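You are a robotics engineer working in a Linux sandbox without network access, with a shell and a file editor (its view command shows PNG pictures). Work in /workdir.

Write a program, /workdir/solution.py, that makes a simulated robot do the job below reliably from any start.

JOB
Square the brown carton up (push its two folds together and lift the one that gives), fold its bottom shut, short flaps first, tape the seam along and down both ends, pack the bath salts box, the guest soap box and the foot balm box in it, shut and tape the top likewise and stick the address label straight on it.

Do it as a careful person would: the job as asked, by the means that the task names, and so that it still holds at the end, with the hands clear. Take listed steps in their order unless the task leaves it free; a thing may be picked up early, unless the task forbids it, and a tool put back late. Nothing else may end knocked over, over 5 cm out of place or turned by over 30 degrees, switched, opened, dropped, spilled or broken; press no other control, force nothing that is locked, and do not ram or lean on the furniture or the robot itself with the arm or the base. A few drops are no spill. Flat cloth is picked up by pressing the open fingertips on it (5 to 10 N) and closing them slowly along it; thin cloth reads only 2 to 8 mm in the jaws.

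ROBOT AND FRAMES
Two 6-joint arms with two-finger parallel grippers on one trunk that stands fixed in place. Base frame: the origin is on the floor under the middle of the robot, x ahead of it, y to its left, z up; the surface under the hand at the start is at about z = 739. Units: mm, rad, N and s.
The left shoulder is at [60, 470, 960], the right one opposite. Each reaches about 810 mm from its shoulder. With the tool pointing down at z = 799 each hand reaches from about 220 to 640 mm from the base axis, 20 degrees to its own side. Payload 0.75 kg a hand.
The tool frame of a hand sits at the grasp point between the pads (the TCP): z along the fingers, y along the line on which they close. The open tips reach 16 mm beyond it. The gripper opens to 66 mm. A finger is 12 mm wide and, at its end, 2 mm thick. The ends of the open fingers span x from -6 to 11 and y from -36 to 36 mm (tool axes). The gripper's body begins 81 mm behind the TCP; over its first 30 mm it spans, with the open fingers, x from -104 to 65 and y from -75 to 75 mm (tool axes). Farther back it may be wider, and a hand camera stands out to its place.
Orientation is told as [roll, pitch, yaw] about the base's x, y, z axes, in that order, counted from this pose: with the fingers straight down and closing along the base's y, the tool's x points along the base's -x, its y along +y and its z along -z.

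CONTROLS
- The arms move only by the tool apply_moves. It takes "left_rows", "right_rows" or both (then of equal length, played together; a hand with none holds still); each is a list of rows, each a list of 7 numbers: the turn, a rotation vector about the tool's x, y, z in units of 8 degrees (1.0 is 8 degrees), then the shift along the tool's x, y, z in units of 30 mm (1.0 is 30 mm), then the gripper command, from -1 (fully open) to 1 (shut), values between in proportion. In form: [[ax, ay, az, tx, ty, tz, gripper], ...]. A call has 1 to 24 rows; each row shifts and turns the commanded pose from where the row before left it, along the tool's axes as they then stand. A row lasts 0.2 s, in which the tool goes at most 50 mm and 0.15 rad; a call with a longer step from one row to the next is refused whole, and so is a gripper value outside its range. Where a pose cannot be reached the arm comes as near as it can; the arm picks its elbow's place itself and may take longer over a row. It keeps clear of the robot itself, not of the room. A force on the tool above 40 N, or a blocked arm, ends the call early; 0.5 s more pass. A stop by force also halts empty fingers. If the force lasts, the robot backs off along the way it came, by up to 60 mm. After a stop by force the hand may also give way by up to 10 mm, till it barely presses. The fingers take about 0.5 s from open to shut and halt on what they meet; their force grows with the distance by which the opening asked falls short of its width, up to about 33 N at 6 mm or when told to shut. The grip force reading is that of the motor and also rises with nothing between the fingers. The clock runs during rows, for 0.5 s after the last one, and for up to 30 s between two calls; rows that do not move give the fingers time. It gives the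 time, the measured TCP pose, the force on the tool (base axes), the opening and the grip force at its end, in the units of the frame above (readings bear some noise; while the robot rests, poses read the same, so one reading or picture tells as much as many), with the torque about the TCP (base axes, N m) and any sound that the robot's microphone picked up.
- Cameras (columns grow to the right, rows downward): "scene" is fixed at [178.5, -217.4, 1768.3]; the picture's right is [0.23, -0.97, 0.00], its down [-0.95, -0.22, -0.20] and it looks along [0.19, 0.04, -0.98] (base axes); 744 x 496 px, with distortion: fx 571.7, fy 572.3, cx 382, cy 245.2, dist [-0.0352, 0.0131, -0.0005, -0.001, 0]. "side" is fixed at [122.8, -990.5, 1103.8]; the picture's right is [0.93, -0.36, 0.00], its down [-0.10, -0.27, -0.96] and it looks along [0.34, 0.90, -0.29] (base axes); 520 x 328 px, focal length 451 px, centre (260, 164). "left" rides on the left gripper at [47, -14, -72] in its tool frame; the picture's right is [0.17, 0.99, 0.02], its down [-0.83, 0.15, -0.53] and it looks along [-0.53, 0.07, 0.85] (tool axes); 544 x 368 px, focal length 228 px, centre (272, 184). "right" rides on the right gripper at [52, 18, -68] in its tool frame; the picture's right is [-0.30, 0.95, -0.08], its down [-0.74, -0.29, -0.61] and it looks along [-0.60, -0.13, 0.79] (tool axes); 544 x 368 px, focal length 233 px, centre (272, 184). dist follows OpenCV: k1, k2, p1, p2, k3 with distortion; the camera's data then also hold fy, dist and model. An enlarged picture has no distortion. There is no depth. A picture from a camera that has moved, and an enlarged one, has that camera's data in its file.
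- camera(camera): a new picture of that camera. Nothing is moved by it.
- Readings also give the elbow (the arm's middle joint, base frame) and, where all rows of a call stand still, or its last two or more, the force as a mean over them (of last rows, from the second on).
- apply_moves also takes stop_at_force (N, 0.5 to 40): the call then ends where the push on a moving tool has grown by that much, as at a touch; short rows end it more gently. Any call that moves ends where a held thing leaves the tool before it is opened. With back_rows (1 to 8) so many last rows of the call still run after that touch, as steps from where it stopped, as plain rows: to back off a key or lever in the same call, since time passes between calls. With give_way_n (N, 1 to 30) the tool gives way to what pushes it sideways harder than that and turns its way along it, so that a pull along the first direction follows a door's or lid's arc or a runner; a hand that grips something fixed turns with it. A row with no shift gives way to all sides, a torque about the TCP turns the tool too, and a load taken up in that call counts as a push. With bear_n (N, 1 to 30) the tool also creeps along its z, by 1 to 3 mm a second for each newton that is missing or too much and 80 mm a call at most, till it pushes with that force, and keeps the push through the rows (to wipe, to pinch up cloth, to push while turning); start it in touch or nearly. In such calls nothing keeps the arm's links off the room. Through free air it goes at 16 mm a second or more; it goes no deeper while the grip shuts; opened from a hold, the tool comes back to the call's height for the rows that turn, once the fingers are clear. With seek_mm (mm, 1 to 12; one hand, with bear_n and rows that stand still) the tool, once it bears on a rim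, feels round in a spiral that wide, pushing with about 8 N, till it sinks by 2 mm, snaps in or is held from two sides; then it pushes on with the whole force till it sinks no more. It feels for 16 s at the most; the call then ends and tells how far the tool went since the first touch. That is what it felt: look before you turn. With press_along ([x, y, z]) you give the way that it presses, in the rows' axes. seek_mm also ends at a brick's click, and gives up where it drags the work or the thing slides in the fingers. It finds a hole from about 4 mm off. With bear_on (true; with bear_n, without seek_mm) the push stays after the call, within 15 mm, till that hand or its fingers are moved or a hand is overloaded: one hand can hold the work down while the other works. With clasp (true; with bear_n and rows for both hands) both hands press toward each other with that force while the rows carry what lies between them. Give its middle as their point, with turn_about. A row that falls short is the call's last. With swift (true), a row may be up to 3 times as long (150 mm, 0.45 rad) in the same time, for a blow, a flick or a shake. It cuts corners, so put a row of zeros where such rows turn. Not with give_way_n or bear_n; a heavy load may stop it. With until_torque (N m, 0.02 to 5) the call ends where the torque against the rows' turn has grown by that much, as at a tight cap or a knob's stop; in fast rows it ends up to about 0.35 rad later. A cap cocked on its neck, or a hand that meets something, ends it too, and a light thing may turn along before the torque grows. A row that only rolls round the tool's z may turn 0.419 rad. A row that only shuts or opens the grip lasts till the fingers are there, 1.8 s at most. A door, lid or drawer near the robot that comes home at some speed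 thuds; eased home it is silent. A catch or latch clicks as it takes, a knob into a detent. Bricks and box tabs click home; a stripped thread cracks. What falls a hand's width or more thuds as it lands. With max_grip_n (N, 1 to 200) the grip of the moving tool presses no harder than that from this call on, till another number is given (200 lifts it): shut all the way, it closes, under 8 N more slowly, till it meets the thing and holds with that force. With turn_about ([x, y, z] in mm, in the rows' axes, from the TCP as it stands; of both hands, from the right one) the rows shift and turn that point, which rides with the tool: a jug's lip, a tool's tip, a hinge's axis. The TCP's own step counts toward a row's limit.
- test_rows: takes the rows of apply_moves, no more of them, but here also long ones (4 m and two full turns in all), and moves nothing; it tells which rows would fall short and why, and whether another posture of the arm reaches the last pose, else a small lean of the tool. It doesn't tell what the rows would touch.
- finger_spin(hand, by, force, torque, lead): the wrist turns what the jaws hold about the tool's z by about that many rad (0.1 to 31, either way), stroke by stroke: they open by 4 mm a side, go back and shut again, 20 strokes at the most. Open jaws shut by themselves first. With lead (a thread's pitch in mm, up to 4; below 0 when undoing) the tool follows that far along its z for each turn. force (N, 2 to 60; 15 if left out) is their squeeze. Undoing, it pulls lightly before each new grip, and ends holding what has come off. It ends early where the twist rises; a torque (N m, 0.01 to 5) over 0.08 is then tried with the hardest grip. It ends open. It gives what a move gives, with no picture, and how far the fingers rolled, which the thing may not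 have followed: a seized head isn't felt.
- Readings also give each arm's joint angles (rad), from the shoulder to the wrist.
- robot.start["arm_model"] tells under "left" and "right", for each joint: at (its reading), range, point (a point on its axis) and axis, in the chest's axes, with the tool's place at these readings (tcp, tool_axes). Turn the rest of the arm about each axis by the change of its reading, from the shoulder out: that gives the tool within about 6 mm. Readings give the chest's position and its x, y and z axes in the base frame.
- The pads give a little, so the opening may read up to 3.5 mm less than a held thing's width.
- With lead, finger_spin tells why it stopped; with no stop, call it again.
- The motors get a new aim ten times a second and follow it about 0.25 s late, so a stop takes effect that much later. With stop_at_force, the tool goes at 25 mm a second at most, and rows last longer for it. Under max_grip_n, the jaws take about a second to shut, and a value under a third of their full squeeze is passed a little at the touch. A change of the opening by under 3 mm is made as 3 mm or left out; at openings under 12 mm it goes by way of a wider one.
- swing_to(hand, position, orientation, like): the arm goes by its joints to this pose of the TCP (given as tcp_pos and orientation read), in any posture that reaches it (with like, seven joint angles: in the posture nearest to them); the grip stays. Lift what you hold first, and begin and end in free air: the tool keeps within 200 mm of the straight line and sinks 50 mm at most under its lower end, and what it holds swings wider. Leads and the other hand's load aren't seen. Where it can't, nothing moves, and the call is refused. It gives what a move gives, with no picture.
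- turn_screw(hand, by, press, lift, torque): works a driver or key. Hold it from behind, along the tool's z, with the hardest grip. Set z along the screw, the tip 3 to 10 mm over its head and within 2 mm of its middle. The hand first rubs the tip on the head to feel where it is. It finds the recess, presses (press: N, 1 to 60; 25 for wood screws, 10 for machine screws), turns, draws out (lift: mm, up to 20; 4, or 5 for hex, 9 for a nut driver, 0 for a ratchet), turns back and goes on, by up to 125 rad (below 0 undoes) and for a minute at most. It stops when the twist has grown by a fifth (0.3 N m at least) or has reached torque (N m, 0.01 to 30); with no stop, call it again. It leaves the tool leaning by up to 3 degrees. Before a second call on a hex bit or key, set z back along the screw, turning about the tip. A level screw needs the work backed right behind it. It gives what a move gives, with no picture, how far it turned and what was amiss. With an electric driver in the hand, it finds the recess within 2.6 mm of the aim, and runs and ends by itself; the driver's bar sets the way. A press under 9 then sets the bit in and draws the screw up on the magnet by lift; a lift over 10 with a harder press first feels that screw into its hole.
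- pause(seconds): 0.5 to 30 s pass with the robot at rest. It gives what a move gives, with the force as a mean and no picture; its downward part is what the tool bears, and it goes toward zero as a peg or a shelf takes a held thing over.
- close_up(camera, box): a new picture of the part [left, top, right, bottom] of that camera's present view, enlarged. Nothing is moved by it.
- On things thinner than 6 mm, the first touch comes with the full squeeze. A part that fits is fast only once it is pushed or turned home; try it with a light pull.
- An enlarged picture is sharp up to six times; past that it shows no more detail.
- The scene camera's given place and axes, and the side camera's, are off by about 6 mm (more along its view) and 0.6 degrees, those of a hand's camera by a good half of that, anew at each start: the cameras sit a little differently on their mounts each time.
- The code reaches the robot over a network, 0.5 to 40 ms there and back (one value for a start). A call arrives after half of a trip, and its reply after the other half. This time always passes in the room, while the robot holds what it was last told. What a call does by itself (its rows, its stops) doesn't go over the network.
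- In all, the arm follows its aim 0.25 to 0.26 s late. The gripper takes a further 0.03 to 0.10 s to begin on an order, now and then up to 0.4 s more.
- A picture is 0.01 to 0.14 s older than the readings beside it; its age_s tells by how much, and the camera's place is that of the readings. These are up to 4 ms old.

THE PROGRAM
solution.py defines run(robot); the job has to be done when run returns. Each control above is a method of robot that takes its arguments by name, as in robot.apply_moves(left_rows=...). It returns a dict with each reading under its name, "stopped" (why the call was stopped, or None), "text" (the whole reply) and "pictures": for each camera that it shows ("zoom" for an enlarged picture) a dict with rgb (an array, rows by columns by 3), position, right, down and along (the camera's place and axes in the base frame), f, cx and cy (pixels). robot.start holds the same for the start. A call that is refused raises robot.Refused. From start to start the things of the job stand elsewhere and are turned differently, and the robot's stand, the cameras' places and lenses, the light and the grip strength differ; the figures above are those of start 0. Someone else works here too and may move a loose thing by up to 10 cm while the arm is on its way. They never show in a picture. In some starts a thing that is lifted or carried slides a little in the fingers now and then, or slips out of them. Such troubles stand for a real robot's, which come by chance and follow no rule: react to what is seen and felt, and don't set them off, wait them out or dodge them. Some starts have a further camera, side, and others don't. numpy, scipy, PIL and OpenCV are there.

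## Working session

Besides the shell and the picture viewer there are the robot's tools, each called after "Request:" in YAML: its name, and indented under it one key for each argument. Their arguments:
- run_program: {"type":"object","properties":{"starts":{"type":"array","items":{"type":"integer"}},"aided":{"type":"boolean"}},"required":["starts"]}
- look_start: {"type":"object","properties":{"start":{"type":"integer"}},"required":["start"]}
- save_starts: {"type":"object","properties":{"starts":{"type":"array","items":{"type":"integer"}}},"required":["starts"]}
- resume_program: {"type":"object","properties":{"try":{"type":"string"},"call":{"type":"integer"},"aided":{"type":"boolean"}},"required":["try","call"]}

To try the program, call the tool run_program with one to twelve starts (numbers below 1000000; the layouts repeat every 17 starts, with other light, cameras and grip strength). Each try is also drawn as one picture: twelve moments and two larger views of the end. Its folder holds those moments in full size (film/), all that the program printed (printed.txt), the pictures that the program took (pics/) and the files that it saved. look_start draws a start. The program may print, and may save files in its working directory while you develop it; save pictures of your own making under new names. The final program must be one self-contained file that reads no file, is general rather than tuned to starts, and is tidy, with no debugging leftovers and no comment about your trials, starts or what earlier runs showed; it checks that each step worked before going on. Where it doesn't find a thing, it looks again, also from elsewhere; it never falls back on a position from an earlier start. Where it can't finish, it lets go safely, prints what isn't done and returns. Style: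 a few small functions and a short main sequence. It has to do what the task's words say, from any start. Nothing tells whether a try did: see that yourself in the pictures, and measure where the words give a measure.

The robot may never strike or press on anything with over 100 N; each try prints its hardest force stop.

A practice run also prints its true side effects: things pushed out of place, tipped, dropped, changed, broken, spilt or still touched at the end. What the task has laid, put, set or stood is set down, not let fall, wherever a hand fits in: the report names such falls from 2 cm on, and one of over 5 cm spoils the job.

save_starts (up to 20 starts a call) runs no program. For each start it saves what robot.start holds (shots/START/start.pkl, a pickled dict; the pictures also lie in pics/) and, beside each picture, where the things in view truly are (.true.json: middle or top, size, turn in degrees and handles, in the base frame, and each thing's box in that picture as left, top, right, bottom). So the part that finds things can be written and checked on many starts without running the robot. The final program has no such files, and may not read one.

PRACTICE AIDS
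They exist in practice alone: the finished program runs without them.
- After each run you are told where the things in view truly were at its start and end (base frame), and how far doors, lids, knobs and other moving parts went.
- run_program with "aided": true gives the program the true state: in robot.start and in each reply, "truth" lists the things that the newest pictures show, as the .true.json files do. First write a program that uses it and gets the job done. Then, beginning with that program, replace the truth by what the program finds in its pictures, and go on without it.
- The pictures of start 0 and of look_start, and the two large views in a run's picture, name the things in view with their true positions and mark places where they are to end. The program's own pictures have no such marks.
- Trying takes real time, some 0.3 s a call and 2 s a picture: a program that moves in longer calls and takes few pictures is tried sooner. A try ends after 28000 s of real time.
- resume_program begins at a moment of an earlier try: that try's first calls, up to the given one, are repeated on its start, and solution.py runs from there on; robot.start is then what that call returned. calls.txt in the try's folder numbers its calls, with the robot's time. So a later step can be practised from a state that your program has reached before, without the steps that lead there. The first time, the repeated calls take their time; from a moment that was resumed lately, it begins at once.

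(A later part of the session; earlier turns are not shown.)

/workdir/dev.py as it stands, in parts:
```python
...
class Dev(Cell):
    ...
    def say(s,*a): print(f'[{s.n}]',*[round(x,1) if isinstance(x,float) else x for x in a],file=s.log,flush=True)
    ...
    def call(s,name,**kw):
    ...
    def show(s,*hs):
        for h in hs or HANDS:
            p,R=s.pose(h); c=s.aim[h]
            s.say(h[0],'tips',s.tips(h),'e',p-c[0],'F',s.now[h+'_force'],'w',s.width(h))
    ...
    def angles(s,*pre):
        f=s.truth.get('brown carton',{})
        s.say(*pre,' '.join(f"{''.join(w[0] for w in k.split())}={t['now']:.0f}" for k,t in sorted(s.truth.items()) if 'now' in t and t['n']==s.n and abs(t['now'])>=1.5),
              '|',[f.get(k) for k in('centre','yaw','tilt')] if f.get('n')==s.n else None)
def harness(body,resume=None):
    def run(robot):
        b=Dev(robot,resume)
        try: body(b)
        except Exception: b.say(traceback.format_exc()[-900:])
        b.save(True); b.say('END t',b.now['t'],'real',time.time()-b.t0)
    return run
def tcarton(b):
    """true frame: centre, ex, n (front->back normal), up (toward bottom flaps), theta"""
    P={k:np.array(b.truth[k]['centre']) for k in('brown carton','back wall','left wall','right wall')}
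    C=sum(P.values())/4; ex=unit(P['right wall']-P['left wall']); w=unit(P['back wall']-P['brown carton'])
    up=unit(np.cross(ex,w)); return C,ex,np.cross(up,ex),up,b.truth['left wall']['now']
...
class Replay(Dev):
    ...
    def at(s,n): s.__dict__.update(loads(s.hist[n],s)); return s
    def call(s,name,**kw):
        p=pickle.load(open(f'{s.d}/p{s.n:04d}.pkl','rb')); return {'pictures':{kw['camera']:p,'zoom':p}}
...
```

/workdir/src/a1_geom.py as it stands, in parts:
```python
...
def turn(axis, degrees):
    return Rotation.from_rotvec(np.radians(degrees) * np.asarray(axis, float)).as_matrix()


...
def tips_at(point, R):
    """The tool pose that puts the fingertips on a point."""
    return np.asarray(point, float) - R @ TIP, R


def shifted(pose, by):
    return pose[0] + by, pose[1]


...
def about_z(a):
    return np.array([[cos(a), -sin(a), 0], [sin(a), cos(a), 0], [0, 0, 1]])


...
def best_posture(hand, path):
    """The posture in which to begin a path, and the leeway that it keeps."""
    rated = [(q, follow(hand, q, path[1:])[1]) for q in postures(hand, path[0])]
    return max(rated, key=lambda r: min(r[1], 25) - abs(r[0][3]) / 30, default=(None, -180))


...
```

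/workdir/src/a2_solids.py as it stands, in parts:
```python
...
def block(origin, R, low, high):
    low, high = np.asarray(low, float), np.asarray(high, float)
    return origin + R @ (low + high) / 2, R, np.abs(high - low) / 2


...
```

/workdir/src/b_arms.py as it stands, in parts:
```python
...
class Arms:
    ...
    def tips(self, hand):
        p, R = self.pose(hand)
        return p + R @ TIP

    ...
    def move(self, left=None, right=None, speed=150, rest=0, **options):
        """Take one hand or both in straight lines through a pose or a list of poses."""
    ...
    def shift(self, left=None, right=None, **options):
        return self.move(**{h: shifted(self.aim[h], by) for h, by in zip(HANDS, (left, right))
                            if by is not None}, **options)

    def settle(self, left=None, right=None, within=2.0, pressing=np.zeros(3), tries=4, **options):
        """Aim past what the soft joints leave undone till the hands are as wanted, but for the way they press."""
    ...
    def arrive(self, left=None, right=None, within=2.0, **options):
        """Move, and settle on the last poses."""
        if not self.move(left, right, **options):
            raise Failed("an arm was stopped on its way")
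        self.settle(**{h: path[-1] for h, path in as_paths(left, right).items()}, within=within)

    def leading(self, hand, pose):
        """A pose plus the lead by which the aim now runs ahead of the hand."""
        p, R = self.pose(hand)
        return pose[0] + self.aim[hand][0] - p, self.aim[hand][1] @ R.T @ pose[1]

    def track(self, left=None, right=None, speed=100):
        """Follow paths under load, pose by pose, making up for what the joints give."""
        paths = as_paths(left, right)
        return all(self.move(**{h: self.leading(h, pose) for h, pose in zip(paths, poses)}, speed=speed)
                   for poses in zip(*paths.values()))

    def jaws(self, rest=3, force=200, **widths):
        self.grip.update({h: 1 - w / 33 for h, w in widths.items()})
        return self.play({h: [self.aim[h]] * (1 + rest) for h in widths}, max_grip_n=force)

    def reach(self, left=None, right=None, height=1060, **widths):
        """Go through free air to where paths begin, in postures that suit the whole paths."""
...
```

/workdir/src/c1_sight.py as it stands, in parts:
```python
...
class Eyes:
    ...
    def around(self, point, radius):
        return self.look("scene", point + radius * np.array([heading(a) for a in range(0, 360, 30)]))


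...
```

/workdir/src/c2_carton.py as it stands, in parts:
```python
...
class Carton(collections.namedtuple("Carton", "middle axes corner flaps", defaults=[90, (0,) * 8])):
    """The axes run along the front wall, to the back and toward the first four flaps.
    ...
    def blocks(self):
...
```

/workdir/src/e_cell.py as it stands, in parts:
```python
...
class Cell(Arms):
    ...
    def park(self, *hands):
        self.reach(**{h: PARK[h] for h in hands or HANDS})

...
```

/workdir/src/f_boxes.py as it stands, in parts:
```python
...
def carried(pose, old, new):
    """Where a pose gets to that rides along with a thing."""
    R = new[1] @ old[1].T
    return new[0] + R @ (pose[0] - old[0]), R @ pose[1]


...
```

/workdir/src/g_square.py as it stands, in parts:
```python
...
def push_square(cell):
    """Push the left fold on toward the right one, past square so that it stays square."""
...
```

```bash
cd /workdir && cat src/g_square.py dev.py solution.py last.sh all.sh
```

```text
# ---------------------------------------------------------------- squaring the carton up

def flat_frame(cell, flat):
    return np.array([*flat[:2], cell.table]), about_z(flat[2])


def pin_pose(frame, axes, inward=0, height=0):
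    """Left fingertips on the strip by which the lower near flap sticks out from under the upper one."""
    return tips_at(frame[0] + frame[1] @ [-32, inward - 125, height], frame[1] @ axes)


def pin_axes(cell, frame):
    """The room that the left hand has for that at best, and how it then leans."""
    def room(axes):
        pose = pin_pose(frame, axes)
        return min(gap(hand_blocks("left", pose, 0), TRUNK) - 12, *cell.margins("left", [pose], cell.obstacles(*BOXES), 0))

    leans = (turn(X, a) @ turn(Y, -b) @ DOWN for a, b in ((28, 30), (28, 18), (28, 38), (38, 24)))
    return max(((room(axes), axes) for axes in leans), key=lambda r: r[0])


def fold_pose(frame, angle, out=0):
    """Right fingers against the fold that gives, as it rises on its arc."""
    dx, dz, tilt = (np.interp(angle, [0, 45], v) for v in ([-20, 3], [5, -9], [8, 5]))
    place = [LONG / 2 + WIDE * cos(angle) + dx + out, -8, WIDE * sin(angle) + dz]
    return tips_at(frame[0] + frame[1] @ place, frame[1] @ leaning(-X, tilt))


def fingertip(hand, point):
    """Fingertips on a point, as upright as the arm's length allows."""
    return tips_at(point, leaning(outward(hand, point), np.interp(norm((point - SHOULDER[hand])[:2]), [520, 740], [0, 52])))


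def squaring_sweep(cell, flat):
    return [b for corner in (2, 50) for b in lying(*flat[:2], cell.table, flat[2], corner).blocks()]


def squaring_spot(cell):
    """Where the flat carton has to lie for both hands to get at it; where it is, if that will do."""
    fixed = cell.obstacles(*BOXES)

    def margins(flat):
        frame = flat_frame(cell, flat)
        yield cell.on_table(frame[0] + frame[1] @ [-25, -125, 0])
        yield gap([block(*frame, [-110, -127, 0], [260, 127, 14])], fixed) + 10 * (flat is cell.flat)
        yield pin_axes(cell, frame)[0]
        yield from cell.margins("right", [fold_pose(frame, 0, 34), fold_pose(frame, 50)], fixed)
        yield gap([block(*flat_frame(cell, f), [-110, -127, 0], [260, 127, 14]) for f in np.linspace(cell.flat, flat, 7)[1:]], fixed) + 6
        yield gap(hand_blocks("right", hook_pose(lying(*flat[:2], cell.table, flat[2], 20), 90, 60)), fixed)

    spots = sorted(map(np.array, itertools.product(range(390, 511, 10), range(-290, -40, 10), range(-130, -54, 5))),
                   key=lambda f: norm((f - cell.flat) * [1, 1, 4]))
    return best([cell.flat] + spots, margins, 10, "open the carton")


def see_lying(cell, angles, flat):
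    """Find the carton again as it lies on its front wall, opened by about one of some angles."""
    view = cell.eyes.around(lying(*flat[:2], cell.table, flat[2], 45).middle, 290)
    mask = view.mask(BROWN)
    x, seen = max((fit(lambda x: [(view, view.pose, lying(*x[:2], cell.table, *x[2:]).blocks(), mask)],
                       [*flat, angle], [30, 30, 8, 20 if angle > 2 else 0.1], (30, 12, 5)) for angle in angles),
                  key=lambda result: result[1][0])
    if seen[0] < 0.5:
        return None
    cell.flat, cell.carton = x[:3], lying(*x[:2], cell.table, *x[2:])
    return cell.carton


def drag(cell, frame, swivel, goal):
    """Turn the flat carton under the right fingertips about the left ones, then draw it along."""
    pivot, handle = (frame[0] + frame[1] @ p for p in ([-92, -40, 8], [105, 0, 12]))
    arc = [fingertip("right", pivot + about_z(a) @ (handle - pivot)) for a in np.linspace(0, swivel, 4)]
    paths = {"left": [fingertip("left", pivot)] * 4, "right": arc} if swivel else {"right": arc}
    cell.reach(**{h: [shifted(p[0], 40 * Z), *p] for h, p in paths.items()}, height=900, left_width=0, right_width=0)
    cell.arrive(**{h: shifted(p[0], 10 * Z) for h, p in paths.items()}, within=4)
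    cell.move(**{h: [cell.leading(h, shifted(pose, 10 * Z)) for pose in p[:1] * 7 + p] for h, p in paths.items()}, speed=70, bear_n=6)
    cell.settle(**{h: p[-1] for h, p in paths.items()}, within=4, pressing=Z)
    cell.shift(left=90 * Z * bool(swivel))
    cell.settle(right=fingertip("right", goal[0] + goal[1] @ [105, 0, 12]), within=3, pressing=Z, tries=9, rest=2, bear_n=6)
    cell.shift(right=70 * Z)


def slide_flat(cell):
    """Make room, and slide the flat carton to where it can be opened."""
    goal = squaring_spot(cell)
    for _ in range(9):
        frames, off = [flat_frame(cell, flat) for flat in np.linspace(cell.flat, goal, 5)], goal - cell.flat
        clear_boxes(cell, squaring_sweep(cell, goal) + hand_blocks("left", pin_pose(frames[-1], pin_axes(cell, frames[-1])[1]))
                    + [block(*f, [-120, -135, 0], [260, 135, 60]) for f in frames] + working_room(cell))
        if norm(off[:2]) < 7 and abs(off[2]) < 3.5:
            return
        share = min(1, 22 / abs(off[2]))
        drag(cell, frames[0], share * off[2] * (abs(off[2]) > 3), flat_frame(cell, cell.flat + share * off))
        if see_lying(cell, [2], cell.flat + share * off) is None:
            cell.flat = cell.seek("flat carton", lambda v: find_flat(v, cell.table), frames[-1][0], 380)
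        cell.angles("dragged", goal, cell.flat)  # DEV
    raise Failed("the flat carton would not slide")


def pin_ledge(cell, axes):
    """Press on the lower flap's edge; the height at which the fingertips come to rest tells whether they have hit it."""
    inward = 0.5
    for _ in range(8):
        before = cell.flat
        if see_lying(cell, [2], before) is None or norm(cell.flat - before) > 15:
            return False
        frame = flat_frame(cell, cell.flat)
        cell.move([pin_pose(frame, axes, inward, h) for h in (45, 14)], rest=1)
        cell.settle(pin_pose(frame, axes, inward), within=1.2, pressing=Z)
        cell.shift(-23 * Z, speed=30, rest=1)
        height = cell.tips("left")[2] - cell.table
        cell.say("probe", inward, frame[1].T @ (cell.tips("left") - frame[0]), cell.flat)  # DEV
        if 2.2 < height < 6.5:
            return True
        inward += 2.5 if height <= 2.2 else -2
        cell.shift(45 * Z, speed=60)
    return False


def lift_fold(cell):
    """Hold the carton on its left, push the right fold toward the left one and lift it."""
    for _ in range(4):
        slide_flat(cell)
        frame = flat_frame(cell, cell.flat)
        begin, axes = fold_pose(frame, 0, 34), pin_axes(cell, frame)[1]
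        cell.reach([pin_pose(frame, axes, 15, 50), pin_pose(frame, axes)], [shifted(begin, 70 * Z), begin, fold_pose(frame, 55)],
                   height=950, left_width=0, right_width=66)
        if pin_ledge(cell, axes):
            frame = flat_frame(cell, cell.flat)
            cell.arrive(right=shifted(begin, 8 * Z))
            if cell.move(right=[shifted(begin, -6 * Z), begin] + [fold_pose(frame, a) for a in (0, 15, 30, 45, 56)], speed=60, rest=30):
                cell.angles("held"); cell.show()  # DEV
                cell.move(right=[fold_pose(frame, a) for a in (45, 30)], speed=50)
            cell.shift(frame[1] @ [-20, -12, 70], frame[1] @ [40, 0, 70], speed=70)
        cell.park("left")
        if see_lying(cell, [2, 15, 30], cell.flat) is None:
            cell.flat = cell.seek("flat carton", lambda v: find_flat(v, cell.table), frame[0], 380)
        elif cell.carton.corner > 12:
            return
    raise Failed("the carton would not open")


def hook_pose(tube, roll, out=0):
    """Open fingers that slope down over and under the upper near flap of the lying tube."""
    edge = tube.at(WIDE / 2 * cos(tube.corner) - 25, WIDE / 2 * sin(tube.corner), HALF_HEIGHT[0] + FLAP)
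    R = leaning(-tube.axes[:, 2], 45)
    depth = min(60, (WIDE * sin(tube.corner) - 14) / cos(45))
    return tips_at(edge + R @ [-27, 0, depth - out], R @ turn(Z, roll))


def stand_up(cell, goal):
    """Take the tube by its upper near flap and bring it into a pose."""
    tube = cell.carton
    far_edge, tipping = tube.at(0, -WIDE / 2 * sin(tube.corner), -HALF_HEIGHT[0] - FLAP), turn(tube.axes[:, 0], -45)
    raised = carried(tube, (far_edge, np.eye(3)), (far_edge, tipping))

    def path(roll):
        hook = hook_pose(tube, roll)
        edge = tube.at(WIDE / 2 * cos(tube.corner) - 25, WIDE / 2 * sin(tube.corner) + CARD / 2, HALF_HEIGHT[0] + FLAP)
        pinch = far_edge + tipping @ (edge - far_edge) + hook[1][:, 2] * (hook[1][:, 2] @ (hook[0] - edge)), hook[1]
        return [hook_pose(tube, roll, 60), hook, pinch] + [carried(pinch, raised, shifted(between(raised, goal, t), lift * Z))
                                                           for t, lift in ((0, 105), (0.5, 65), (1, 0))]

    way = best(map(path, (90, -90)), lambda p: cell.margins("right", p, cell.obstacles()), 20, "stand the carton up")
    cell.reach(right=[shifted(way[0], 80 * Z + 20 * X)] + way, right_width=66)
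    cell.arrive(right=way[0])
    cell.move(right=cell.leading("right", way[1]), speed=80)
    cell.angles("hooked"); cell.show("right")  # DEV
    cell.arrive(right=way[2], speed=80)
    cell.jaws(right=0)
    cell.angles("pinched", cell.width("right"))  # DEV
    cell.arrive(right=way[3:], speed=120, within=3)
    cell.carton = goal


def push_square(cell):
    """Push the left fold on toward the right one, past square so that it stays square."""
    tube = cell.carton
    hinge = tube.at(WIDE / 2 * cos(tube.corner) - LONG / 2, WIDE / 2 * sin(tube.corner), 28)

    def push(angle, out=CARD):
        return tips_at(hinge + about_z(tube.yaw + angle) @ [-112, out, 0],
                       leaning(heading(tube.yaw + np.interp(angle, [20, 66, 160], [-10, 5, 30])), 80))

    path = [push(0, 10)] + [push(a) for a in np.linspace(tube.corner, 156, 9)]
    cell.say(best_posture("left", path))  # DEV
    cell.reach([shifted(path[0], -70 * heading(tube.yaw - 10))] + path, left_width=0)
    cell.move(path, speed=90, rest=30)
    cell.angles("over"); cell.show()  # DEV
    cell.move([push(a) for a in (140, 120, 100, 80)] + [push(80, 60)], speed=70)


def square_up(cell):
    lift_fold(cell)
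    cell.angles("lifted", cell.flat, cell.carton.corner)  # DEV
    corner = cell.carton.corner
    back = np.array([445, -150, cell.table + 222])
    stand_up(cell, Carton(back - WIDE / 2 * heading(corner - 70), about_z(-70), corner))
    cell.angles("hanging")  # DEV
    push_square(cell)
    cell.park("left")


def standing(cell, x, y, yaw, corner=90, flaps=(0,) * 8):
    """The carton on its open lower flaps or, once these are shut, on its bottom."""
    height = HALF_HEIGHT[0] + (CARD / 2 if flaps[4] else FLAP)
    return Carton(np.array([x, y, cell.table + height]), about_z(yaw), corner, tuple(flaps))


def working_room(cell):
    return [block(*standing(cell, *cell.workplace)[:2], [-170, -110, -130], [170, 110, 130])]
"""development harness: loads src/*.py into this namespace, logs, saves state for resume"""
import glob, pickle, time, traceback, os
for f in sorted(glob.glob('/workdir/src/*.py')): exec(compile(open(f).read(),f,'exec'))
np.set_printoptions(precision=1,suppress=True,linewidth=200)
from lib0 import project as proj0
import io
def dumps(d,me):
    class P(pickle.Pickler):
        def persistent_id(_,o): return 'me' if o is me else None
    f=io.BytesIO(); P(f).dump(d); return f.getvalue()
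def loads(x,me):
    class U(pickle.Unpickler):
        def persistent_load(_,i): return me
    return U(io.BytesIO(x)).load()
def _vs(v): return {**{k:x for k,x in v.__dict__.items() if k not in('rgb','hue','vivid','bright','hiding')},'shape':v.hue.shape}
def _vl(v,d): v.__dict__.update(d); v.hue=np.broadcast_to(0,d['shape'])
View.__getstate__,View.__setstate__=_vs,_vl
class Dev(Cell):
    def __init__(s,robot,resume=None):
        s.n=0; s.hist={}; s.log=open('log.txt','w'); s.v={}; s.truth={}; s.t0=time.time()
        if resume:
            s.robot=robot
            s.hist={k:v for k,v in pickle.load(open(f'/workdir/runs/{resume[0]}/hist.pkl','rb')).items() if k<=resume[1]}
            s.n=resume[1]; s.__dict__.update(loads(s.hist[s.n],s))
        else:
            Cell.__init__(s,robot); s.cams={c:{**p,'rgb':p['rgb'][:,:,:0]} for c,p in s.now['pictures'].items()}; s.note(s.now)
    def say(s,*a): print(f'[{s.n}]',*[round(x,1) if isinstance(x,float) else x for x in a],file=s.log,flush=True)
    def note(s,r):
        for t in r.get('truth',[]): s.truth[t['name'].replace('brown carton ','')]={**t,'n':s.n}
    def save(s,disk=False):
        d={k:v for k,v in s.__dict__.items() if k not in('robot','hist','log','t0')}; d['now']={k:v for k,v in s.now.items() if k not in('pictures','truth','text')}
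        s.hist[s.n]=dumps(d,s)
        if disk: pickle.dump(s.hist,open('hist.pkl','wb'))
    def call(s,name,**kw):
        s.save(); s.n+=1
        r=Arms.call(s,name,**kw); s.note(r)
        if name in('camera','close_up'):
            pic=list(r['pictures'].values())[0]; pickle.dump(pic,open(f'p{s.n:04d}.pkl','wb'))
        if name=='apply_moves':
            extra=[l for l in r['text'].split('\n') if not l.startswith(('left_','right_','chest','t:','right joints allow','left joints allow','stops so far'))]
            if r['stopped'] or extra: s.say('STOP',extra)
        return r
    def show(s,*hs):
        for h in hs or HANDS:
            p,R=s.pose(h); c=s.aim[h]
            s.say(h[0],'tips',s.tips(h),'e',p-c[0],'F',s.now[h+'_force'],'w',s.width(h))
    def zoom(s,c,P,half):
        pic=s.cams[c]; u,v=proj0(pic,P)[0]; H,W=pic['rgb'].shape[:2]
        d=min(half*pic['f']/((np.array(P)-pic['position'])@pic['along']),W/2); a=d*H/W
        u=np.clip(u,d,W-d); v=np.clip(v,a,H-a)
        r=s.call('close_up',camera=c,box=[int(u-d),int(v-a),int(u+d),int(v+a)])['pictures']['zoom']
        cv2.imwrite(f'z{s.n:04d}.jpg',r['rgb'][...,::-1]); return r
    def snap(s,c):
        r=s.call('camera',camera=c)['pictures'][c]; cv2.imwrite(f'z{s.n:04d}.jpg',r['rgb'][...,::-1]); return r
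    def angles(s,*pre):
        f=s.truth.get('brown carton',{})
        s.say(*pre,' '.join(f"{''.join(w[0] for w in k.split())}={t['now']:.0f}" for k,t in sorted(s.truth.items()) if 'now' in t and t['n']==s.n and abs(t['now'])>=1.5),
              '|',[f.get(k) for k in('centre','yaw','tilt')] if f.get('n')==s.n else None)
def harness(body,resume=None):
    def run(robot):
        b=Dev(robot,resume)
        try: body(b)
        except Exception: b.say(traceback.format_exc()[-900:])
        b.save(True); b.say('END t',b.now['t'],'real',time.time()-b.t0)
    return run
def tcarton(b):
    """true frame: centre, ex, n (front->back normal), up (toward bottom flaps), theta"""
    P={k:np.array(b.truth[k]['centre']) for k in('brown carton','back wall','left wall','right wall')}
    C=sum(P.values())/4; ex=unit(P['right wall']-P['left wall']); w=unit(P['back wall']-P['brown carton'])
    up=unit(np.cross(ex,w)); return C,ex,np.cross(up,ex),up,b.truth['left wall']['now']
def hgap(b,L=None,R=None):
    L=L or b.aim['left']; R=R or b.aim['right']
    return round(gaps(body_blocks('left',L)+finger_blocks(L,33*(1-b.grip['left'])),body_blocks('right',R)+finger_blocks(R,33*(1-b.grip['right']))).min())
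class Replay(Dev):
    """offline access to a run's states and pictures"""
    def __init__(s,d):
        s.d=d if '/' in d else '/workdir/runs/'+d; s.hist=pickle.load(open(s.d+'/hist.pkl','rb')); s.pics=sorted(int(f[-8:-4]) for f in glob.glob(s.d+'/p[0-9]*.pkl'))
    def at(s,n): s.__dict__.update(loads(s.hist[n],s)); return s
    def call(s,name,**kw):
        p=pickle.load(open(f'{s.d}/p{s.n:04d}.pkl','rb')); return {'pictures':{kw['camera']:p,'zoom':p}}
    def view(s,E,n):
        off=s.__dict__.get('offsets'); s.at(n); s.offsets=off or s.offsets; p=s.call(0,camera='x')['pictures']['x']; w=E.whole
        c='scene' if p['position'][2]>1500 else min(HANDS,key=lambda h:norm(s.pose(h)[0]-p['position']))
        v=E.look(c); E.whole=w or E.whole; return v
def draw(v,blocks,im=None,col=(255,0,0),pose=None):
    im=((v.rgb*1.15).clip(0,1)*255).astype(np.uint8)[...,::-1].copy() if im is None else im; pose=pose or v.pose
    r=rims(blocks,pose[0],4); P=placed(blocks,r[:,0].astype(int),r[:,1:4])
    for p in v.pixels(P[depths(blocks,pose[0],P)>-1],pose).round().astype(int):
        if 0<=p[0]<im.shape[1] and 0<=p[1]<im.shape[0]: im[p[1],p[0]]=col
    return im
def sheet(ims,cols,w,h=None,f='/workdir/w/a.png'):
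    h=h or w*2//3; out=np.zeros((h*((len(ims)-1)//cols+1),w*cols,3),np.uint8)
    for i,m in enumerate(ims):
        k=min(w/m.shape[1],h/m.shape[0]); m=cv2.resize(m,(int(m.shape[1]*k),int(m.shape[0]*k)),interpolation=cv2.INTER_AREA if k<1 else cv2.INTER_CUBIC); out[i//cols*h:,i%cols*w:][:m.shape[0],:m.shape[1]]=m
    cv2.imwrite(f,out)
import sys; sys.path.insert(0,'/workdir')
from dev import *
def body(b):
    square_up(b); b.eyes.around(b.carton.middle,260); b.angles('squared')
run=harness(body,('062_start0',180))
#!/bin/bash
# usage: last.sh [cols width]   (TAIL=lines N=pictures)
cd /workdir; python3 -c "from PIL import Image; Image.new('RGB',(8,8)).save('w/a.png')"; d=$(ls -d runs/* | tail -1); echo $d; cat $d/log.txt | cut -c1-220 | tail -${TAIL:-60}; f=$(ls $d/z*.jpg 2>/dev/null | tail -${N:-12}); [ -n "$f" ] && python3 mont.py w/a.png ${1:-3} ${2:-450} $f
#!/bin/bash
# logs of the last run number (TAIL lines each)
cd /workdir; r=${1:-$(ls runs | tail -1 | cut -c1-3)}; for d in $(ls -dv runs/${r}_*); do echo "## $d"; grep -E "${G:-.}" $d/log.txt | cut -c1-${W:-200} | tail -${TAIL:-8}; done
```

```bash
cd /workdir && for r in 034 035 041 042 043; do echo "#### $r"; cat runs/${r}_start8/solution.py | grep -v '^import\|^from'; done; ls runs/063_start0 runs/063_start0/film
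```

```text
#### 034
sys.path.insert(0,'/workdir')
def body(b):
    C,ex,n,up,th=tcarton(b); ex=heading(bearing(ex)); n=np.cross(Z,ex); i=-heading(bearing(ex)+th-90)
    def pinch(H,a,r,roll):
        Q=turn(np.cross(Z,i),a); return tips_at(H+r*Q@Z,Q@leaning(i,0,roll))
    H=C+110*ex+46.7*Z; H2=H+[5,50,0]
    Ps=[[pinch(H,0,100,s),pinch(H,0,30,s),pinch(H+12*Z,0,30,s),pinch(H2+12*Z,0,30,s),pinch(H2,0,30,s)]+[pinch(H2,a,30,s) for a in(15,30,45)] for s in(90,-90)]
    P=max(Ps,key=lambda P:best_posture('right',P)[1]); b.say(best_posture('right',P))
    b.reach(left=(np.array([330,200,1050.]),leaning(heading(-45),20)),right=P,right_width=50); b.move(right=P[1]); b.settle(right=P[1]); b.jaws(right=0); b.angles('pinched')
    for p in P[2:]:
        assert b.move(right=p,speed=100); b.angles(b.now['right_moment']); b.show('right')
    b.zoom('side',C,300)
    b.jaws(right=66); b.angles('open'); b.move(right=pinch(H2,40,100,90 if P is Ps[0] else -90)); b.angles('rel')
    C,ex,n,up,th=tcarton(b); ex=heading(bearing(ex)); n=np.cross(Z,ex); b.say(C,ex,up)
    def fl(s,a,out=3):
        r=np.interp(a,[45,90,120],[55,45,25])
        i=s*ex; p=C-110*i+46.7*Z+r*(cos(a)*Z+sin(a)*i)+out*(sin(a)*Z-cos(a)*i)
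        return tips_at(p,leaning(i,np.interp(a,[0,90],[30,5]),180))
    A=list(range(0,121,15))
    L=[fl(1,0,25)]+[fl(1,a) for a in A]; R=[fl(-1,0,25)]+[fl(-1,a) for a in A]
    b.say(best_posture('left',L),best_posture('right',R),[hgap(b,l,r) for l,r in zip(L,R)])
    b.reach(right=R,height=1070,right_width=66); b.reach(L,height=1070,left_width=66); b.settle(L[0],R[0]); b.angles()
    for k in range(2,8):
        assert b.move(L[k],R[k],speed=60); b.angles('cmd',A[k-1]); b.show()
        if k in(7,): b.zoom('scene',C+60*Z,200)
    b.shift(90*Z-30*ex,90*Z+30*ex); b.angles('rel')
    b.zoom('scene',C+60*Z,200)
run=harness(body,('031_start8',59))
#### 035
sys.path.insert(0,'/workdir')
def body(b):
    C,ex,n,up,th=tcarton(b); ex=heading(bearing(ex)-4); n=np.cross(Z,ex); b.say(C,ex,up)
    def fl(s,a,out=3):
        r=np.interp(a,[45,90,120],[55,45,30])
        i=s*ex; p=C-110*i+46.7*Z+r*(cos(a)*Z+sin(a)*i)+out*(sin(a)*Z-cos(a)*i)
        return tips_at(p,leaning(i,np.interp(a,[0,90],[30,15 if s>0 else 0]),180 if s<0 else -90))
    A=list(range(0,151,15))
    L=[fl(1,0,25)]+[fl(1,a) for a in A]; R=[fl(-1,0,25)]+[fl(-1,a) for a in A]
    b.grip['left']=1.
    b.say(best_posture('left',L),best_posture('right',R),[hgap(b,l,r) for l,r in zip(L,R)])
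    b.reach(L,height=1070,left_width=0); b.settle(L[0],R[0]); b.angles()
    for k in range(2,8):
        assert b.move(L[k],R[k],speed=60); b.angles('cmd',A[k-1])
        if k in(7,): b.zoom('scene',C+60*Z,200); b.show()
    b.move(L[3],R[3]); b.angles('rel')
    for k in (7,9,11):
        assert b.move(L[k],R[k],speed=100); b.angles('cmd',A[k-1]); b.show()
    b.zoom('scene',C+60*Z,200)
    b.move(L[3],R[3]); b.angles('rel')
    b.zoom('scene',C+60*Z,200)
run=harness(body,('034_start8',73))
#### 041
sys.path.insert(0,'/workdir')
def over(b,amax):
    C,ex,n,up,th=tcarton(b); ex=heading(bearing(ex)); n=np.cross(Z,ex)
    def fl(s,a,out=3):
        r=np.interp(a,[45,90,120],[50,42,28])
        i=s*ex; p=C-108*i+46.7*Z+r*(cos(a)*Z+sin(a)*i)+out*(sin(a)*Z-cos(a)*i)
        return tips_at(p,leaning(i,np.interp(a,[45,120],[20,8 if s>0 else 0]),-90*s))
    A=list(range(45,amax+1,15))
    L=[fl(1,45,25)]+[fl(1,a) for a in A]; R=[fl(-1,45,25)]+[fl(-1,a) for a in A]
    b.reach([shifted(L[0],50*Z)]+L,[shifted(R[0],50*Z)]+R,height=1070,left_width=0,right_width=0); b.move(L[0],R[0]); b.settle(L[0],R[0])
    b.move(L[1:4],R[1:4]); b.move(right=R[4:]); b.angles('R'); b.move(left=L[4:]); b.shift(right=-10*Z); b.call('pause',seconds=5); b.shift(0*Z); b.angles('over',amax); b.show(); b.move(left=L[3]); b.move(L[0],R[0]); b.shift(50*Z-15*ex,50*Z+15*ex); b.angles('rel')
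def longs(b):
    C,ex,n,up,th=tcarton(b); ex=heading(bearing(ex)); n=np.cross(Z,ex)
    def fl(s,a,out=3):
        r=np.interp(a,[45,90],[62,48])
        i=s*n; p=C-75*i+50.5*Z+r*(cos(a)*Z+sin(a)*i)+out*(sin(a)*Z-cos(a)*i)
        if s>0: return tips_at(p,leaning(i,40,0))
        return tips_at(p-10*ex,leaning(heading(-92),45,0))
    A=list(range(0,106,15))
    L=[fl(-1,0,22)]+[fl(-1,a,-25*cos(min(a,90))) for a in A]; R=[fl(1,0,22)]+[fl(1,a) for a in A]
    b.reach(L,R,height=1070,right_width=66); b.settle(L[0],R[0])
    for k in range(2,9):
        assert b.move(L[k],R[k],speed=80); b.angles('cmd',A[k-1])
        if k==3 and b.truth['front bottom flap']['now']+b.truth['back bottom flap']['now']<30:
            b.show(); b.move(L[0],R[0]); b.shift(40*Z,40*Z); return False
    b.show(); b.zoom('scene',C+60*Z,200)
    return True
def body(b):
    ex=heading(-52)
    for k in range(9):
        b.shift(right=-3*Z+2*ex); b.angles('deeper')
        if b.truth['right bottom flap']['now']>146: break
    b.show(); b.call('pause',seconds=6)
    b.shift(22*Z+10*ex,22*Z-10*ex); b.shift(25*Z,30*Z); b.angles('rel')
    b.shift(40*Z-30*ex,80*Z+10*ex); b.angles('later')
    if not longs(b):
        over(b,180); longs(b)
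run=harness(body,('038_start8',97))
#### 042
sys.path.insert(0,'/workdir')
def body(b):
    C,ex,n,up,th=tcarton(b); ex=heading(bearing(ex)); n=np.cross(Z,ex); RL=leaning(heading(-92),45,0)
    def fl(a,out=3):
        i=-n; p=C-75*i+50.5*Z+60*(cos(a)*Z+sin(a)*i)+out*(sin(a)*Z-cos(a)*i)
        return tips_at(p-25*ex,RL)
    b.move(left=shifted(b.pose('left'),25*n),right=shifted(b.aim['right'],50*ex-8*n-8*Z)); b.move(left=fl(0,20)); b.settle(left=fl(0,20)); b.angles()
    for a in (0,12,24,36,48,60,72,84,92):
        assert b.track(left=fl(a)); b.angles(a,hgap(b,b.pose('left'),b.pose('right'))); b.show('left')
    b.call('pause',seconds=5)
    b.grip['left']=-1.; b.move(left=tips_at(C+54*Z-25*ex-30*Z,RL),rest=3); b.angles(); b.show()
    p=b.tips('left'); b.shift(left=-n*((p-C)@n)); b.shift(right=60*Z-60*n+30*ex); b.angles(); b.show('left')
    b.zoom('scene',C+60*Z,200); b.say(b.truth.keys())
run=harness(body,('041_start8',117))
#### 043
sys.path.insert(0,'/workdir')
def body(b):
    C,ex,n,up,th=tcarton(b); ex=heading(bearing(ex)); n=np.cross(Z,ex); RL=leaning(heading(-92),45,0); F=np.array([ex,n,Z])
    def rep(t): b.angles(t,F@(b.tips('left')-C),F@(b.tips('right')-C),F@b.now['left_force'])
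    b.move(left=tips_at(C+60*Z-25*ex+5*n,RL),speed=60); rep(1)
    b.move(left=tips_at(C+25*Z-25*ex+14*n,RL),speed=60); rep(2)
    b.call('pause',seconds=5); b.zoom('scene',C+60*Z,200)
    for k in range(3):
        y=(b.tips('left')-C)@n
        b.grip['left']=max(-1,1-(k+1)*1.); b.shift(left=-n*np.clip(y,-14,14),rest=2); rep('open')
    b.shift(right=60*Z-60*n+30*ex); rep('free')
    b.zoom('scene',C+60*Z,200); b.say(b.truth['red tape gun'])
run=harness(body,('042_start8',128))
runs/063_start0:
calls.txt
film
film.png
hist.pkl
log.txt
p0184.pkl
p0195.pkl
p0213.pkl
pics
printed.txt
solution.py

runs/063_start0/film:
00_226s.png
01_239s.png
02_239s.png
03_252s.png
04_266s.png
05_280s.png
06_280s.png
07_300s.png
08_318s.png
09_336s.png
10_336s.png
11_347s.png
```

View /workdir/w/lay.png

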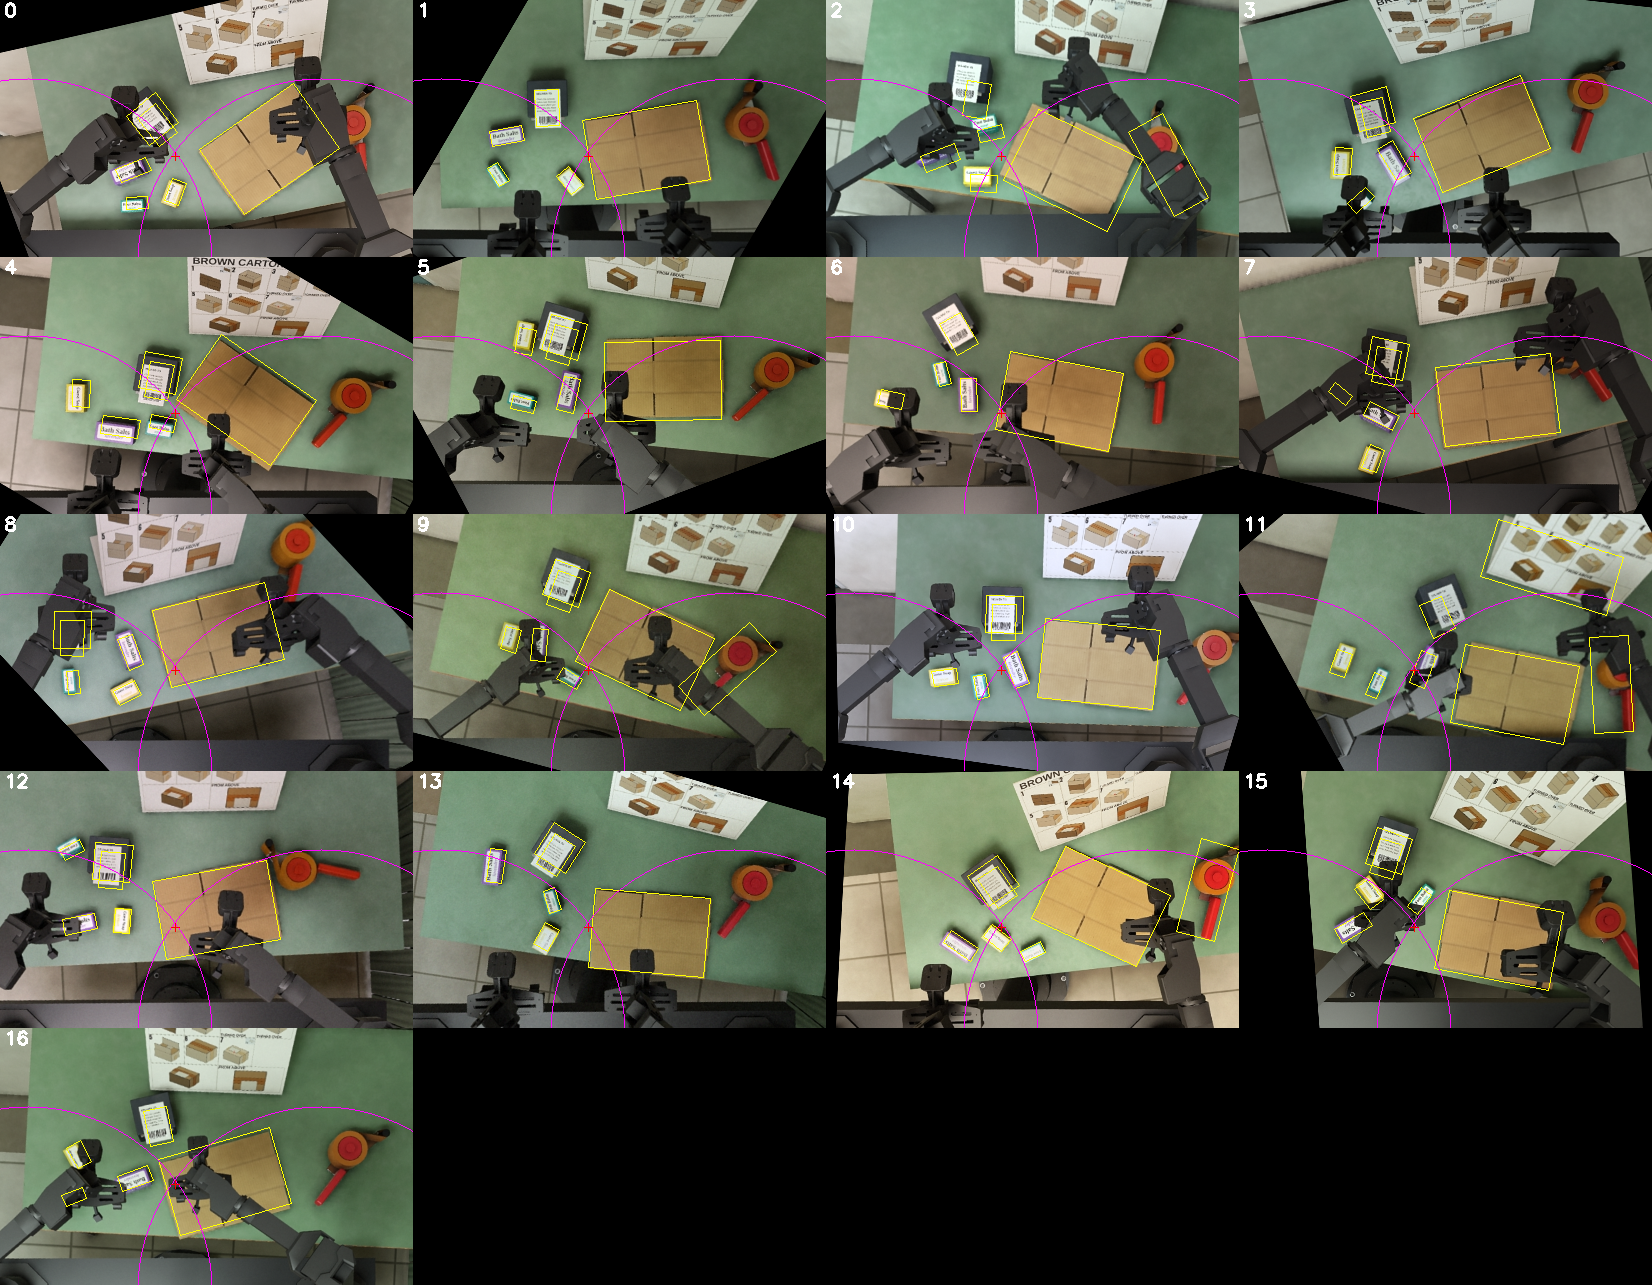

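```bash
cd /workdir
python3 - <<'E'
import re
s=open('/workdir/src/g_square.py').read()
i=s.index('def standing(cell')
s=s[:i].rstrip()+'\n'
s=s.replace('''    push_square(cell)
    cell.park("left")
''','''    push_square(cell)
    cell.park("left")
    set_down(cell)
''')
s=s.replace('''def square_up(cell):''','''def set_down(cell):
    """Stand the squared tube at the workplace."""
    tube, goal = cell.carton, standing(cell, *cell.workplace)
    held = tube.at(WIDE / 2 * cos(tube.corner), WIDE / 2 * (sin(tube.corner) - 1), 0), tube.axes
    pose = carried(cell.pose("right"), held, goal)
    cell.arrive(right=[shifted(pose, (held[0] - goal.middle) * Z), shifted(pose, 25 * Z)], within=4, speed=100)
    cell.move(right=cell.leading("right", shifted(pose, 2 * Z)), speed=50)
    cell.angles("down"); cell.show("right")  # DEV
    cell.jaws(right=66)
    cell.shift(right=90 * Z)
    cell.carton = goal


def square_up(cell):''')
open('/workdir/src/g_square.py','w').write(s)
E
cat > src/h_flaps.py <<'E'


# ---------------------------------------------------------------- folding the flaps

FRONT, RIGHT, BACK, LEFT = range(4)


def standing(cell, x, y, yaw, corner=90, flaps=(0,) * 8):
    """The carton on its open lower flaps or, once these are shut, on its bottom."""
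    height = HALF_HEIGHT[0] + (CARD / 2 if flaps[4] else FLAP)
    return Carton(np.array([x, y, cell.table + height]), about_z(yaw), corner, tuple(flaps))


def working_room(cell):
    return [block(*standing(cell, *cell.workplace)[:2], [-170, -110, -130], [170, 110, 130])]


def see_standing(cell, **expected):
    """Find the standing carton again, with the angles of its upper flaps."""
    old = cell.carton
    view = cell.eyes.around(old.middle, 260)
    mask = view.mask(BROWN)

    def model(x):
        return standing(cell, *x[:4], (*x[4:], *old.flaps[4:]))

    x, seen = fit(lambda x: [(view, view.pose, model(x).blocks(), mask)], [*old.middle[:2], old.yaw, old.corner, *old.flaps[:4]],
                  [30, 30, 10, 6, 10, 10, 10, 10], (30, 12, 5), inner=True)
    cell.carton = model(x)
    cell.angles("seen", x, seen * 100, tcarton(cell)[0] if cell.truth else "")  # DEV
    return cell.carton


def hinge(carton, side):
    """The frame of an upper flap's hinge: x along it, y inward, z up."""
    middle, R, half = carton.blocks()[3 * side]
    return middle + half[2] * R[:, 2], R


def pinch_pose(frame, roll, angle, radius):
    R = frame[1] @ turn(X, -angle)
    return tips_at(frame[0] + radius * R[:, 2], R @ DOWN @ turn(Z, roll))


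def pad_pose(frame, roll, inward, height, width=66):
    """An upright hand astride a hinge, with the tip of its outer pad at a place."""
    return tips_at(frame[0] + frame[1] @ [0, inward + width / 2, height], frame[1] @ DOWN @ turn(Z, roll))


def stroke_pose(frame, roll, angle, out=CARD / 2):
    radius = np.interp(angle, [15, 90], [68, 44])
    return pad_pose(frame, roll, radius * sin(angle) - out * cos(angle), radius * cos(angle) + out * sin(angle))


def fold_flap(cell, side):
    """Start a flap's fold by turning it in a pinch, then stroke it down with a finger's pad."""
    frame, bend = hinge(cell.carton, side), 44 if side % 2 else 36

    def path(roll):
        return [pinch_pose(frame, roll, a, r) for a, r in ((0, 100), (0, 42), (bend / 2, 42), (bend, 42))]

    roll = max((0, 180), key=lambda r: best_posture("right", path(r))[1])
    way = path(roll)
    cell.say(best_posture("right", way))  # DEV
    cell.reach(right=way, right_width=50, height=1020)
    cell.arrive(right=way[1])
    cell.jaws(right=0)
    cell.move(right=[shifted(cell.leading("right", pose), -10 * Z) for pose in way[1:]], speed=100, rest=25)
    cell.angles("bent"); cell.show("right")  # DEV
    cell.jaws(right=66)
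    cell.angles("let go")  # DEV
    cell.arrive(right=stroke_pose(frame, roll, bend / 2, 10))
    for a in np.linspace(bend / 2, 95, 8):
        cell.track(right=stroke_pose(frame, roll, a))
        cell.angles(a, frame[1].T @ (cell.tips("right") - frame[0]) - 33 * Y, frame[1].T @ cell.now["right_force"])  # DEV
    return frame, roll


def crease(cell, frame, roll):
    """Squeeze a short flap toward its wall, so far that it stays level afterwards."""
    cell.move(right=[pad_pose(frame, roll, 30, 45), pad_pose(frame, roll, -18, 60)], speed=100)
    cell.angles("rest")  # DEV
    cell.settle(right=pad_pose(frame, roll, -18, 60))
    for inward, height, width in (-14, 20, 66), (-10, -5, 66), (-6, -28, 66), (-2, -28, 44), (-2, -28, 20):
        cell.grip["right"] = 1 - width / 33
        cell.track(right=pad_pose(frame, roll, inward, height, width))
        cell.angles(cell.width("right"), frame[1].T @ (cell.tips("right") - frame[0]), frame[1].T @ cell.now["right_force"])  # DEV
    cell.call("pause", seconds=6)
    cell.grip["right"] = -1
    cell.move(right=[cell.leading("right", pad_pose(frame, roll, -10, h)) for h in (-20, 100)], speed=60)
    cell.angles("creased")  # DEV
E
cat > solution.py <<'E'
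import sys; sys.path.insert(0,'/workdir')
from dev import *
def body(b):
    b.workplace=(405,-150,-45)
    set_down(b); b.park('right'); see_standing(b)
    for side in RIGHT,LEFT:
        crease(b,*fold_flap(b,side))
        f=list(b.carton.flaps); f[side]=92; b.carton=b.carton._replace(flaps=tuple(f))
        b.park('right'); see_standing(b)
    for side in FRONT,BACK:
        fold_flap(b,side); b.call('pause',seconds=6); b.shift(right=100*Z,speed=80)
        f=list(b.carton.flaps); f[side]=56; b.carton=b.carton._replace(flaps=tuple(f))
        b.park('right'); see_standing(b)
run=harness(body,('063_start0',213))
E
```

```text
(no output)
```

Request:
resume_program:
  try: "063_start0"
  call: 213
  aided: true

```text
start 0: the program ran to its end; ended at 348 s after 1 calls; force stops 0; side effects: gift carton back bottom is still touched; picture: runs/064_start0/film.png
truly, at the start (base frame, mm): brown carton middle [380.0, -240.0, 741.0], turned -55.0 degrees; bath salts box middle [356.0, 133.0, 757.0], turned 112.0 degrees; brown carton inside top [344.0, -265.0, 817.0], turned -55.0 degrees; guest soap box middle [286.0, -2.0, 753.0], turned -20.0 degrees; foot balm box middle [250.0, 121.0, 755.0], turned -87.0 degrees; address label middle [499.0, 56.0, 814.0], turned -52.0 degrees; brown carton back bottom flap middle [393.0, -413.0, 750.0], turned to 0.0 degrees (shut 90.0, open 0.0); label feeder middle [519.0, 72.0, 776.0], turned -52.0 degrees; brown carton back wall middle [466.0, -363.0, 750.0], turned to 178.0 degrees (shut 90.0, open 0.0); brown carton right bottom flap middle [416.0, -440.0, 743.0], turned to -0.0 degrees (shut 90.0, open 0.0); brown carton front bottom flap middle [307.0, -290.0, 741.0], turned to 0.0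 degrees (shut 90.0, open 0.0); brown carton left bottom flap middle [290.0, -259.0, 747.0], turned to 0.0 degrees (shut 90.0, open 0.0); brown carton left top flap middle [430.0, -162.0, 747.0], turned to 0.0 degrees (shut 90.0, open 0.0); brown carton left wall middle [360.0, -211.0, 747.0], turned to 2.0 degrees (shut 90.0, open 0.0); brown carton back top flap middle [539.0, -312.0, 750.0], turned to 0.0 degrees (shut 90.0, open 0.0); brown carton front top flap middle [453.0, -189.0, 741.0], turned to 0.0 degrees (shut 90.0, open 0.0)
truly, at the end (base frame, mm): brown carton middle [316.0, -197.0, 937.0], turned -63.0 degrees; bath salts box middle [356.0, 133.0, 757.0], turned 112.0 degrees; brown carton inside top [381.0, -162.0, 987.0], turned -63.0 degrees; guest soap box middle [379.0, 299.0, 753.0], turned 180.0 degrees; foot balm box middle [250.0, 121.0, 755.0], turned -87.0 degrees; address label middle [499.0, 56.0, 814.0], turned -52.0 degrees; brown carton back bottom flap middle [449.0, -128.0, 1036.0], turned to -3.7 degrees (shut 90.0, open 0.0); brown carton back wall middle [454.0, -129.0, 948.0], turned to 90.9 degrees (shut 90.0, open 0.0); brown carton left bottom flap middle [328.0, -64.0, 1024.0], turned to 0.2 degrees (shut 90.0, open 0.0); brown carton right bottom flap middle [429.0, -263.0, 1031.0], turned to 0.1 degrees (shut 90.0, open 0.0); brown carton front bottom flap middle [310.0, -197.0, 1026.0], turned to -0.1 degrees (shut 90.0, open 0.0); brown carton left wall middle [335.0, -63.0, 939.0], turned to 89.1 degrees (shut 90.0, open 0.0); brown carton right wall middle [436.0, -263.0, 946.0], turned to 89.1 degrees (shut 90.0, open 0.0); brown carton back top flap middle [460.0, -129.0, 859.0], turned to -0.0 degrees (shut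 90.0, open 0.0); brown carton left top flap middle [341.0, -63.0, 854.0], turned to -0.2 degrees (shut 90.0, open 0.0); brown carton right top flap middle [442.0, -262.0, 861.0], turned to 0.0 degrees (shut 90.0, open 0.0)
truly, parts that move: brown carton back bottom flap turns from 90 (shut) to 0 (open) degrees: 0 at the start, -4.5 to 0 on the way, -3.7 at the end; brown carton back wall turns from 90 (shut) to 0 (open) degrees: 178 at the start, 45 to 178 on the way, 90.9 at the end; brown carton right bottom flap turns from 90 (shut) to 0 (open) degrees: -0 at the start, -0 to 0.1 on the way, 0.1 at the end; brown carton front bottom flap turns from 90 (shut) to 0 (open) degrees: 0 at the start, -0.1 to 0.5 on the way, -0.1 at the end; brown carton left bottom flap turns from 90 (shut) to 0 (open) degrees: 0 at the start, 0 to 0.2 on the way, 0.2 at the end; brown carton left top flap turns from 90 (shut) to 0 (open) degrees: 0 at the start, -0.2 to 0 on the way, -0.2 at the end; brown carton left wall turns from 90 (shut) to 0 (open) degrees: 2 at the start, 2 to 135 on the way, 89.1 at the end; brown carton back top flap turns from 90 (shut) to 0 (open) degrees: 0 at the start, 0 to 0 on the way, -0 at the end
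```

```bash
cd /workdir && TAIL=100 ./all.sh
```

```text
## runs/064_start0
[214] STOP ['right hand out of reach, approached as far as the arm can: row 2 (row 2: the arm is stretched; short by 10.0 mm and 0.087 rad)']
[214] Traceback (most recent call last):
  File "/workdir/dev.py", line 62, in run
    try: body(b)
         ~~~~^^^
  File "solution.py", line 5, in body
    set_down(b); b.park('right'); see_standing(b)
    ~~~~~~~~^^^
  File "/workdir/src/g_square.py", line 200, in set_down
    cell.arrive(right=[shifted(pose, (held[0] - goal.middle) * Z), shifted(pose, 25 * Z)], within=4, speed=100)
    ~~~~~~~~~~~^^^^^^^^^^^^^^^^^^^^^^^^^^^^^^^^^^^^^^^^^^^^^^^^^^^^^^^^^^^^^^^^^^^^^^^^^^^^^^^^^^^^^^^^^^^^^^^^
  File "/workdir/src/b_arms.py", line 106, in arrive
    raise Failed("an arm was stopped on its way")
dev.Failed: an arm was stopped on its way
[214] END t 347.9 real 1.3
```

```bash
cd /workdir && python3 - <<'E'
s=open('/workdir/src/g_square.py').read()
a=s.index('def set_down'); b=s.index('def square_up')
s=s[:a]+'''def set_down(cell):
    """Stand the squared tube, which hangs by its back flap, at the workplace."""
    goal, (p, R) = standing(cell, *cell.workplace), cell.pose("right")
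    axes = about_z(goal.yaw + 180 * (R[:, 1] @ goal.axes[:, 1] < 0)) @ DOWN
    pose = goal.at(-25, (WIDE + CARD) / 2, p[2] - cell.carton.middle[2]), axes
    cell.arrive(right=[shifted(pose, 55 * Z), shifted(pose, 25 * Z)], within=4, speed=100)
    cell.move(right=cell.leading("right", shifted(pose, 2 * Z)), speed=50)
    cell.angles("down"); cell.show("right")  # DEV
    cell.jaws(right=66)
    cell.shift(right=70 * Z)
    cell.carton = goal


'''+s[b:]
open('/workdir/src/g_square.py','w').write(s)
E
```

```text
(no output)
```

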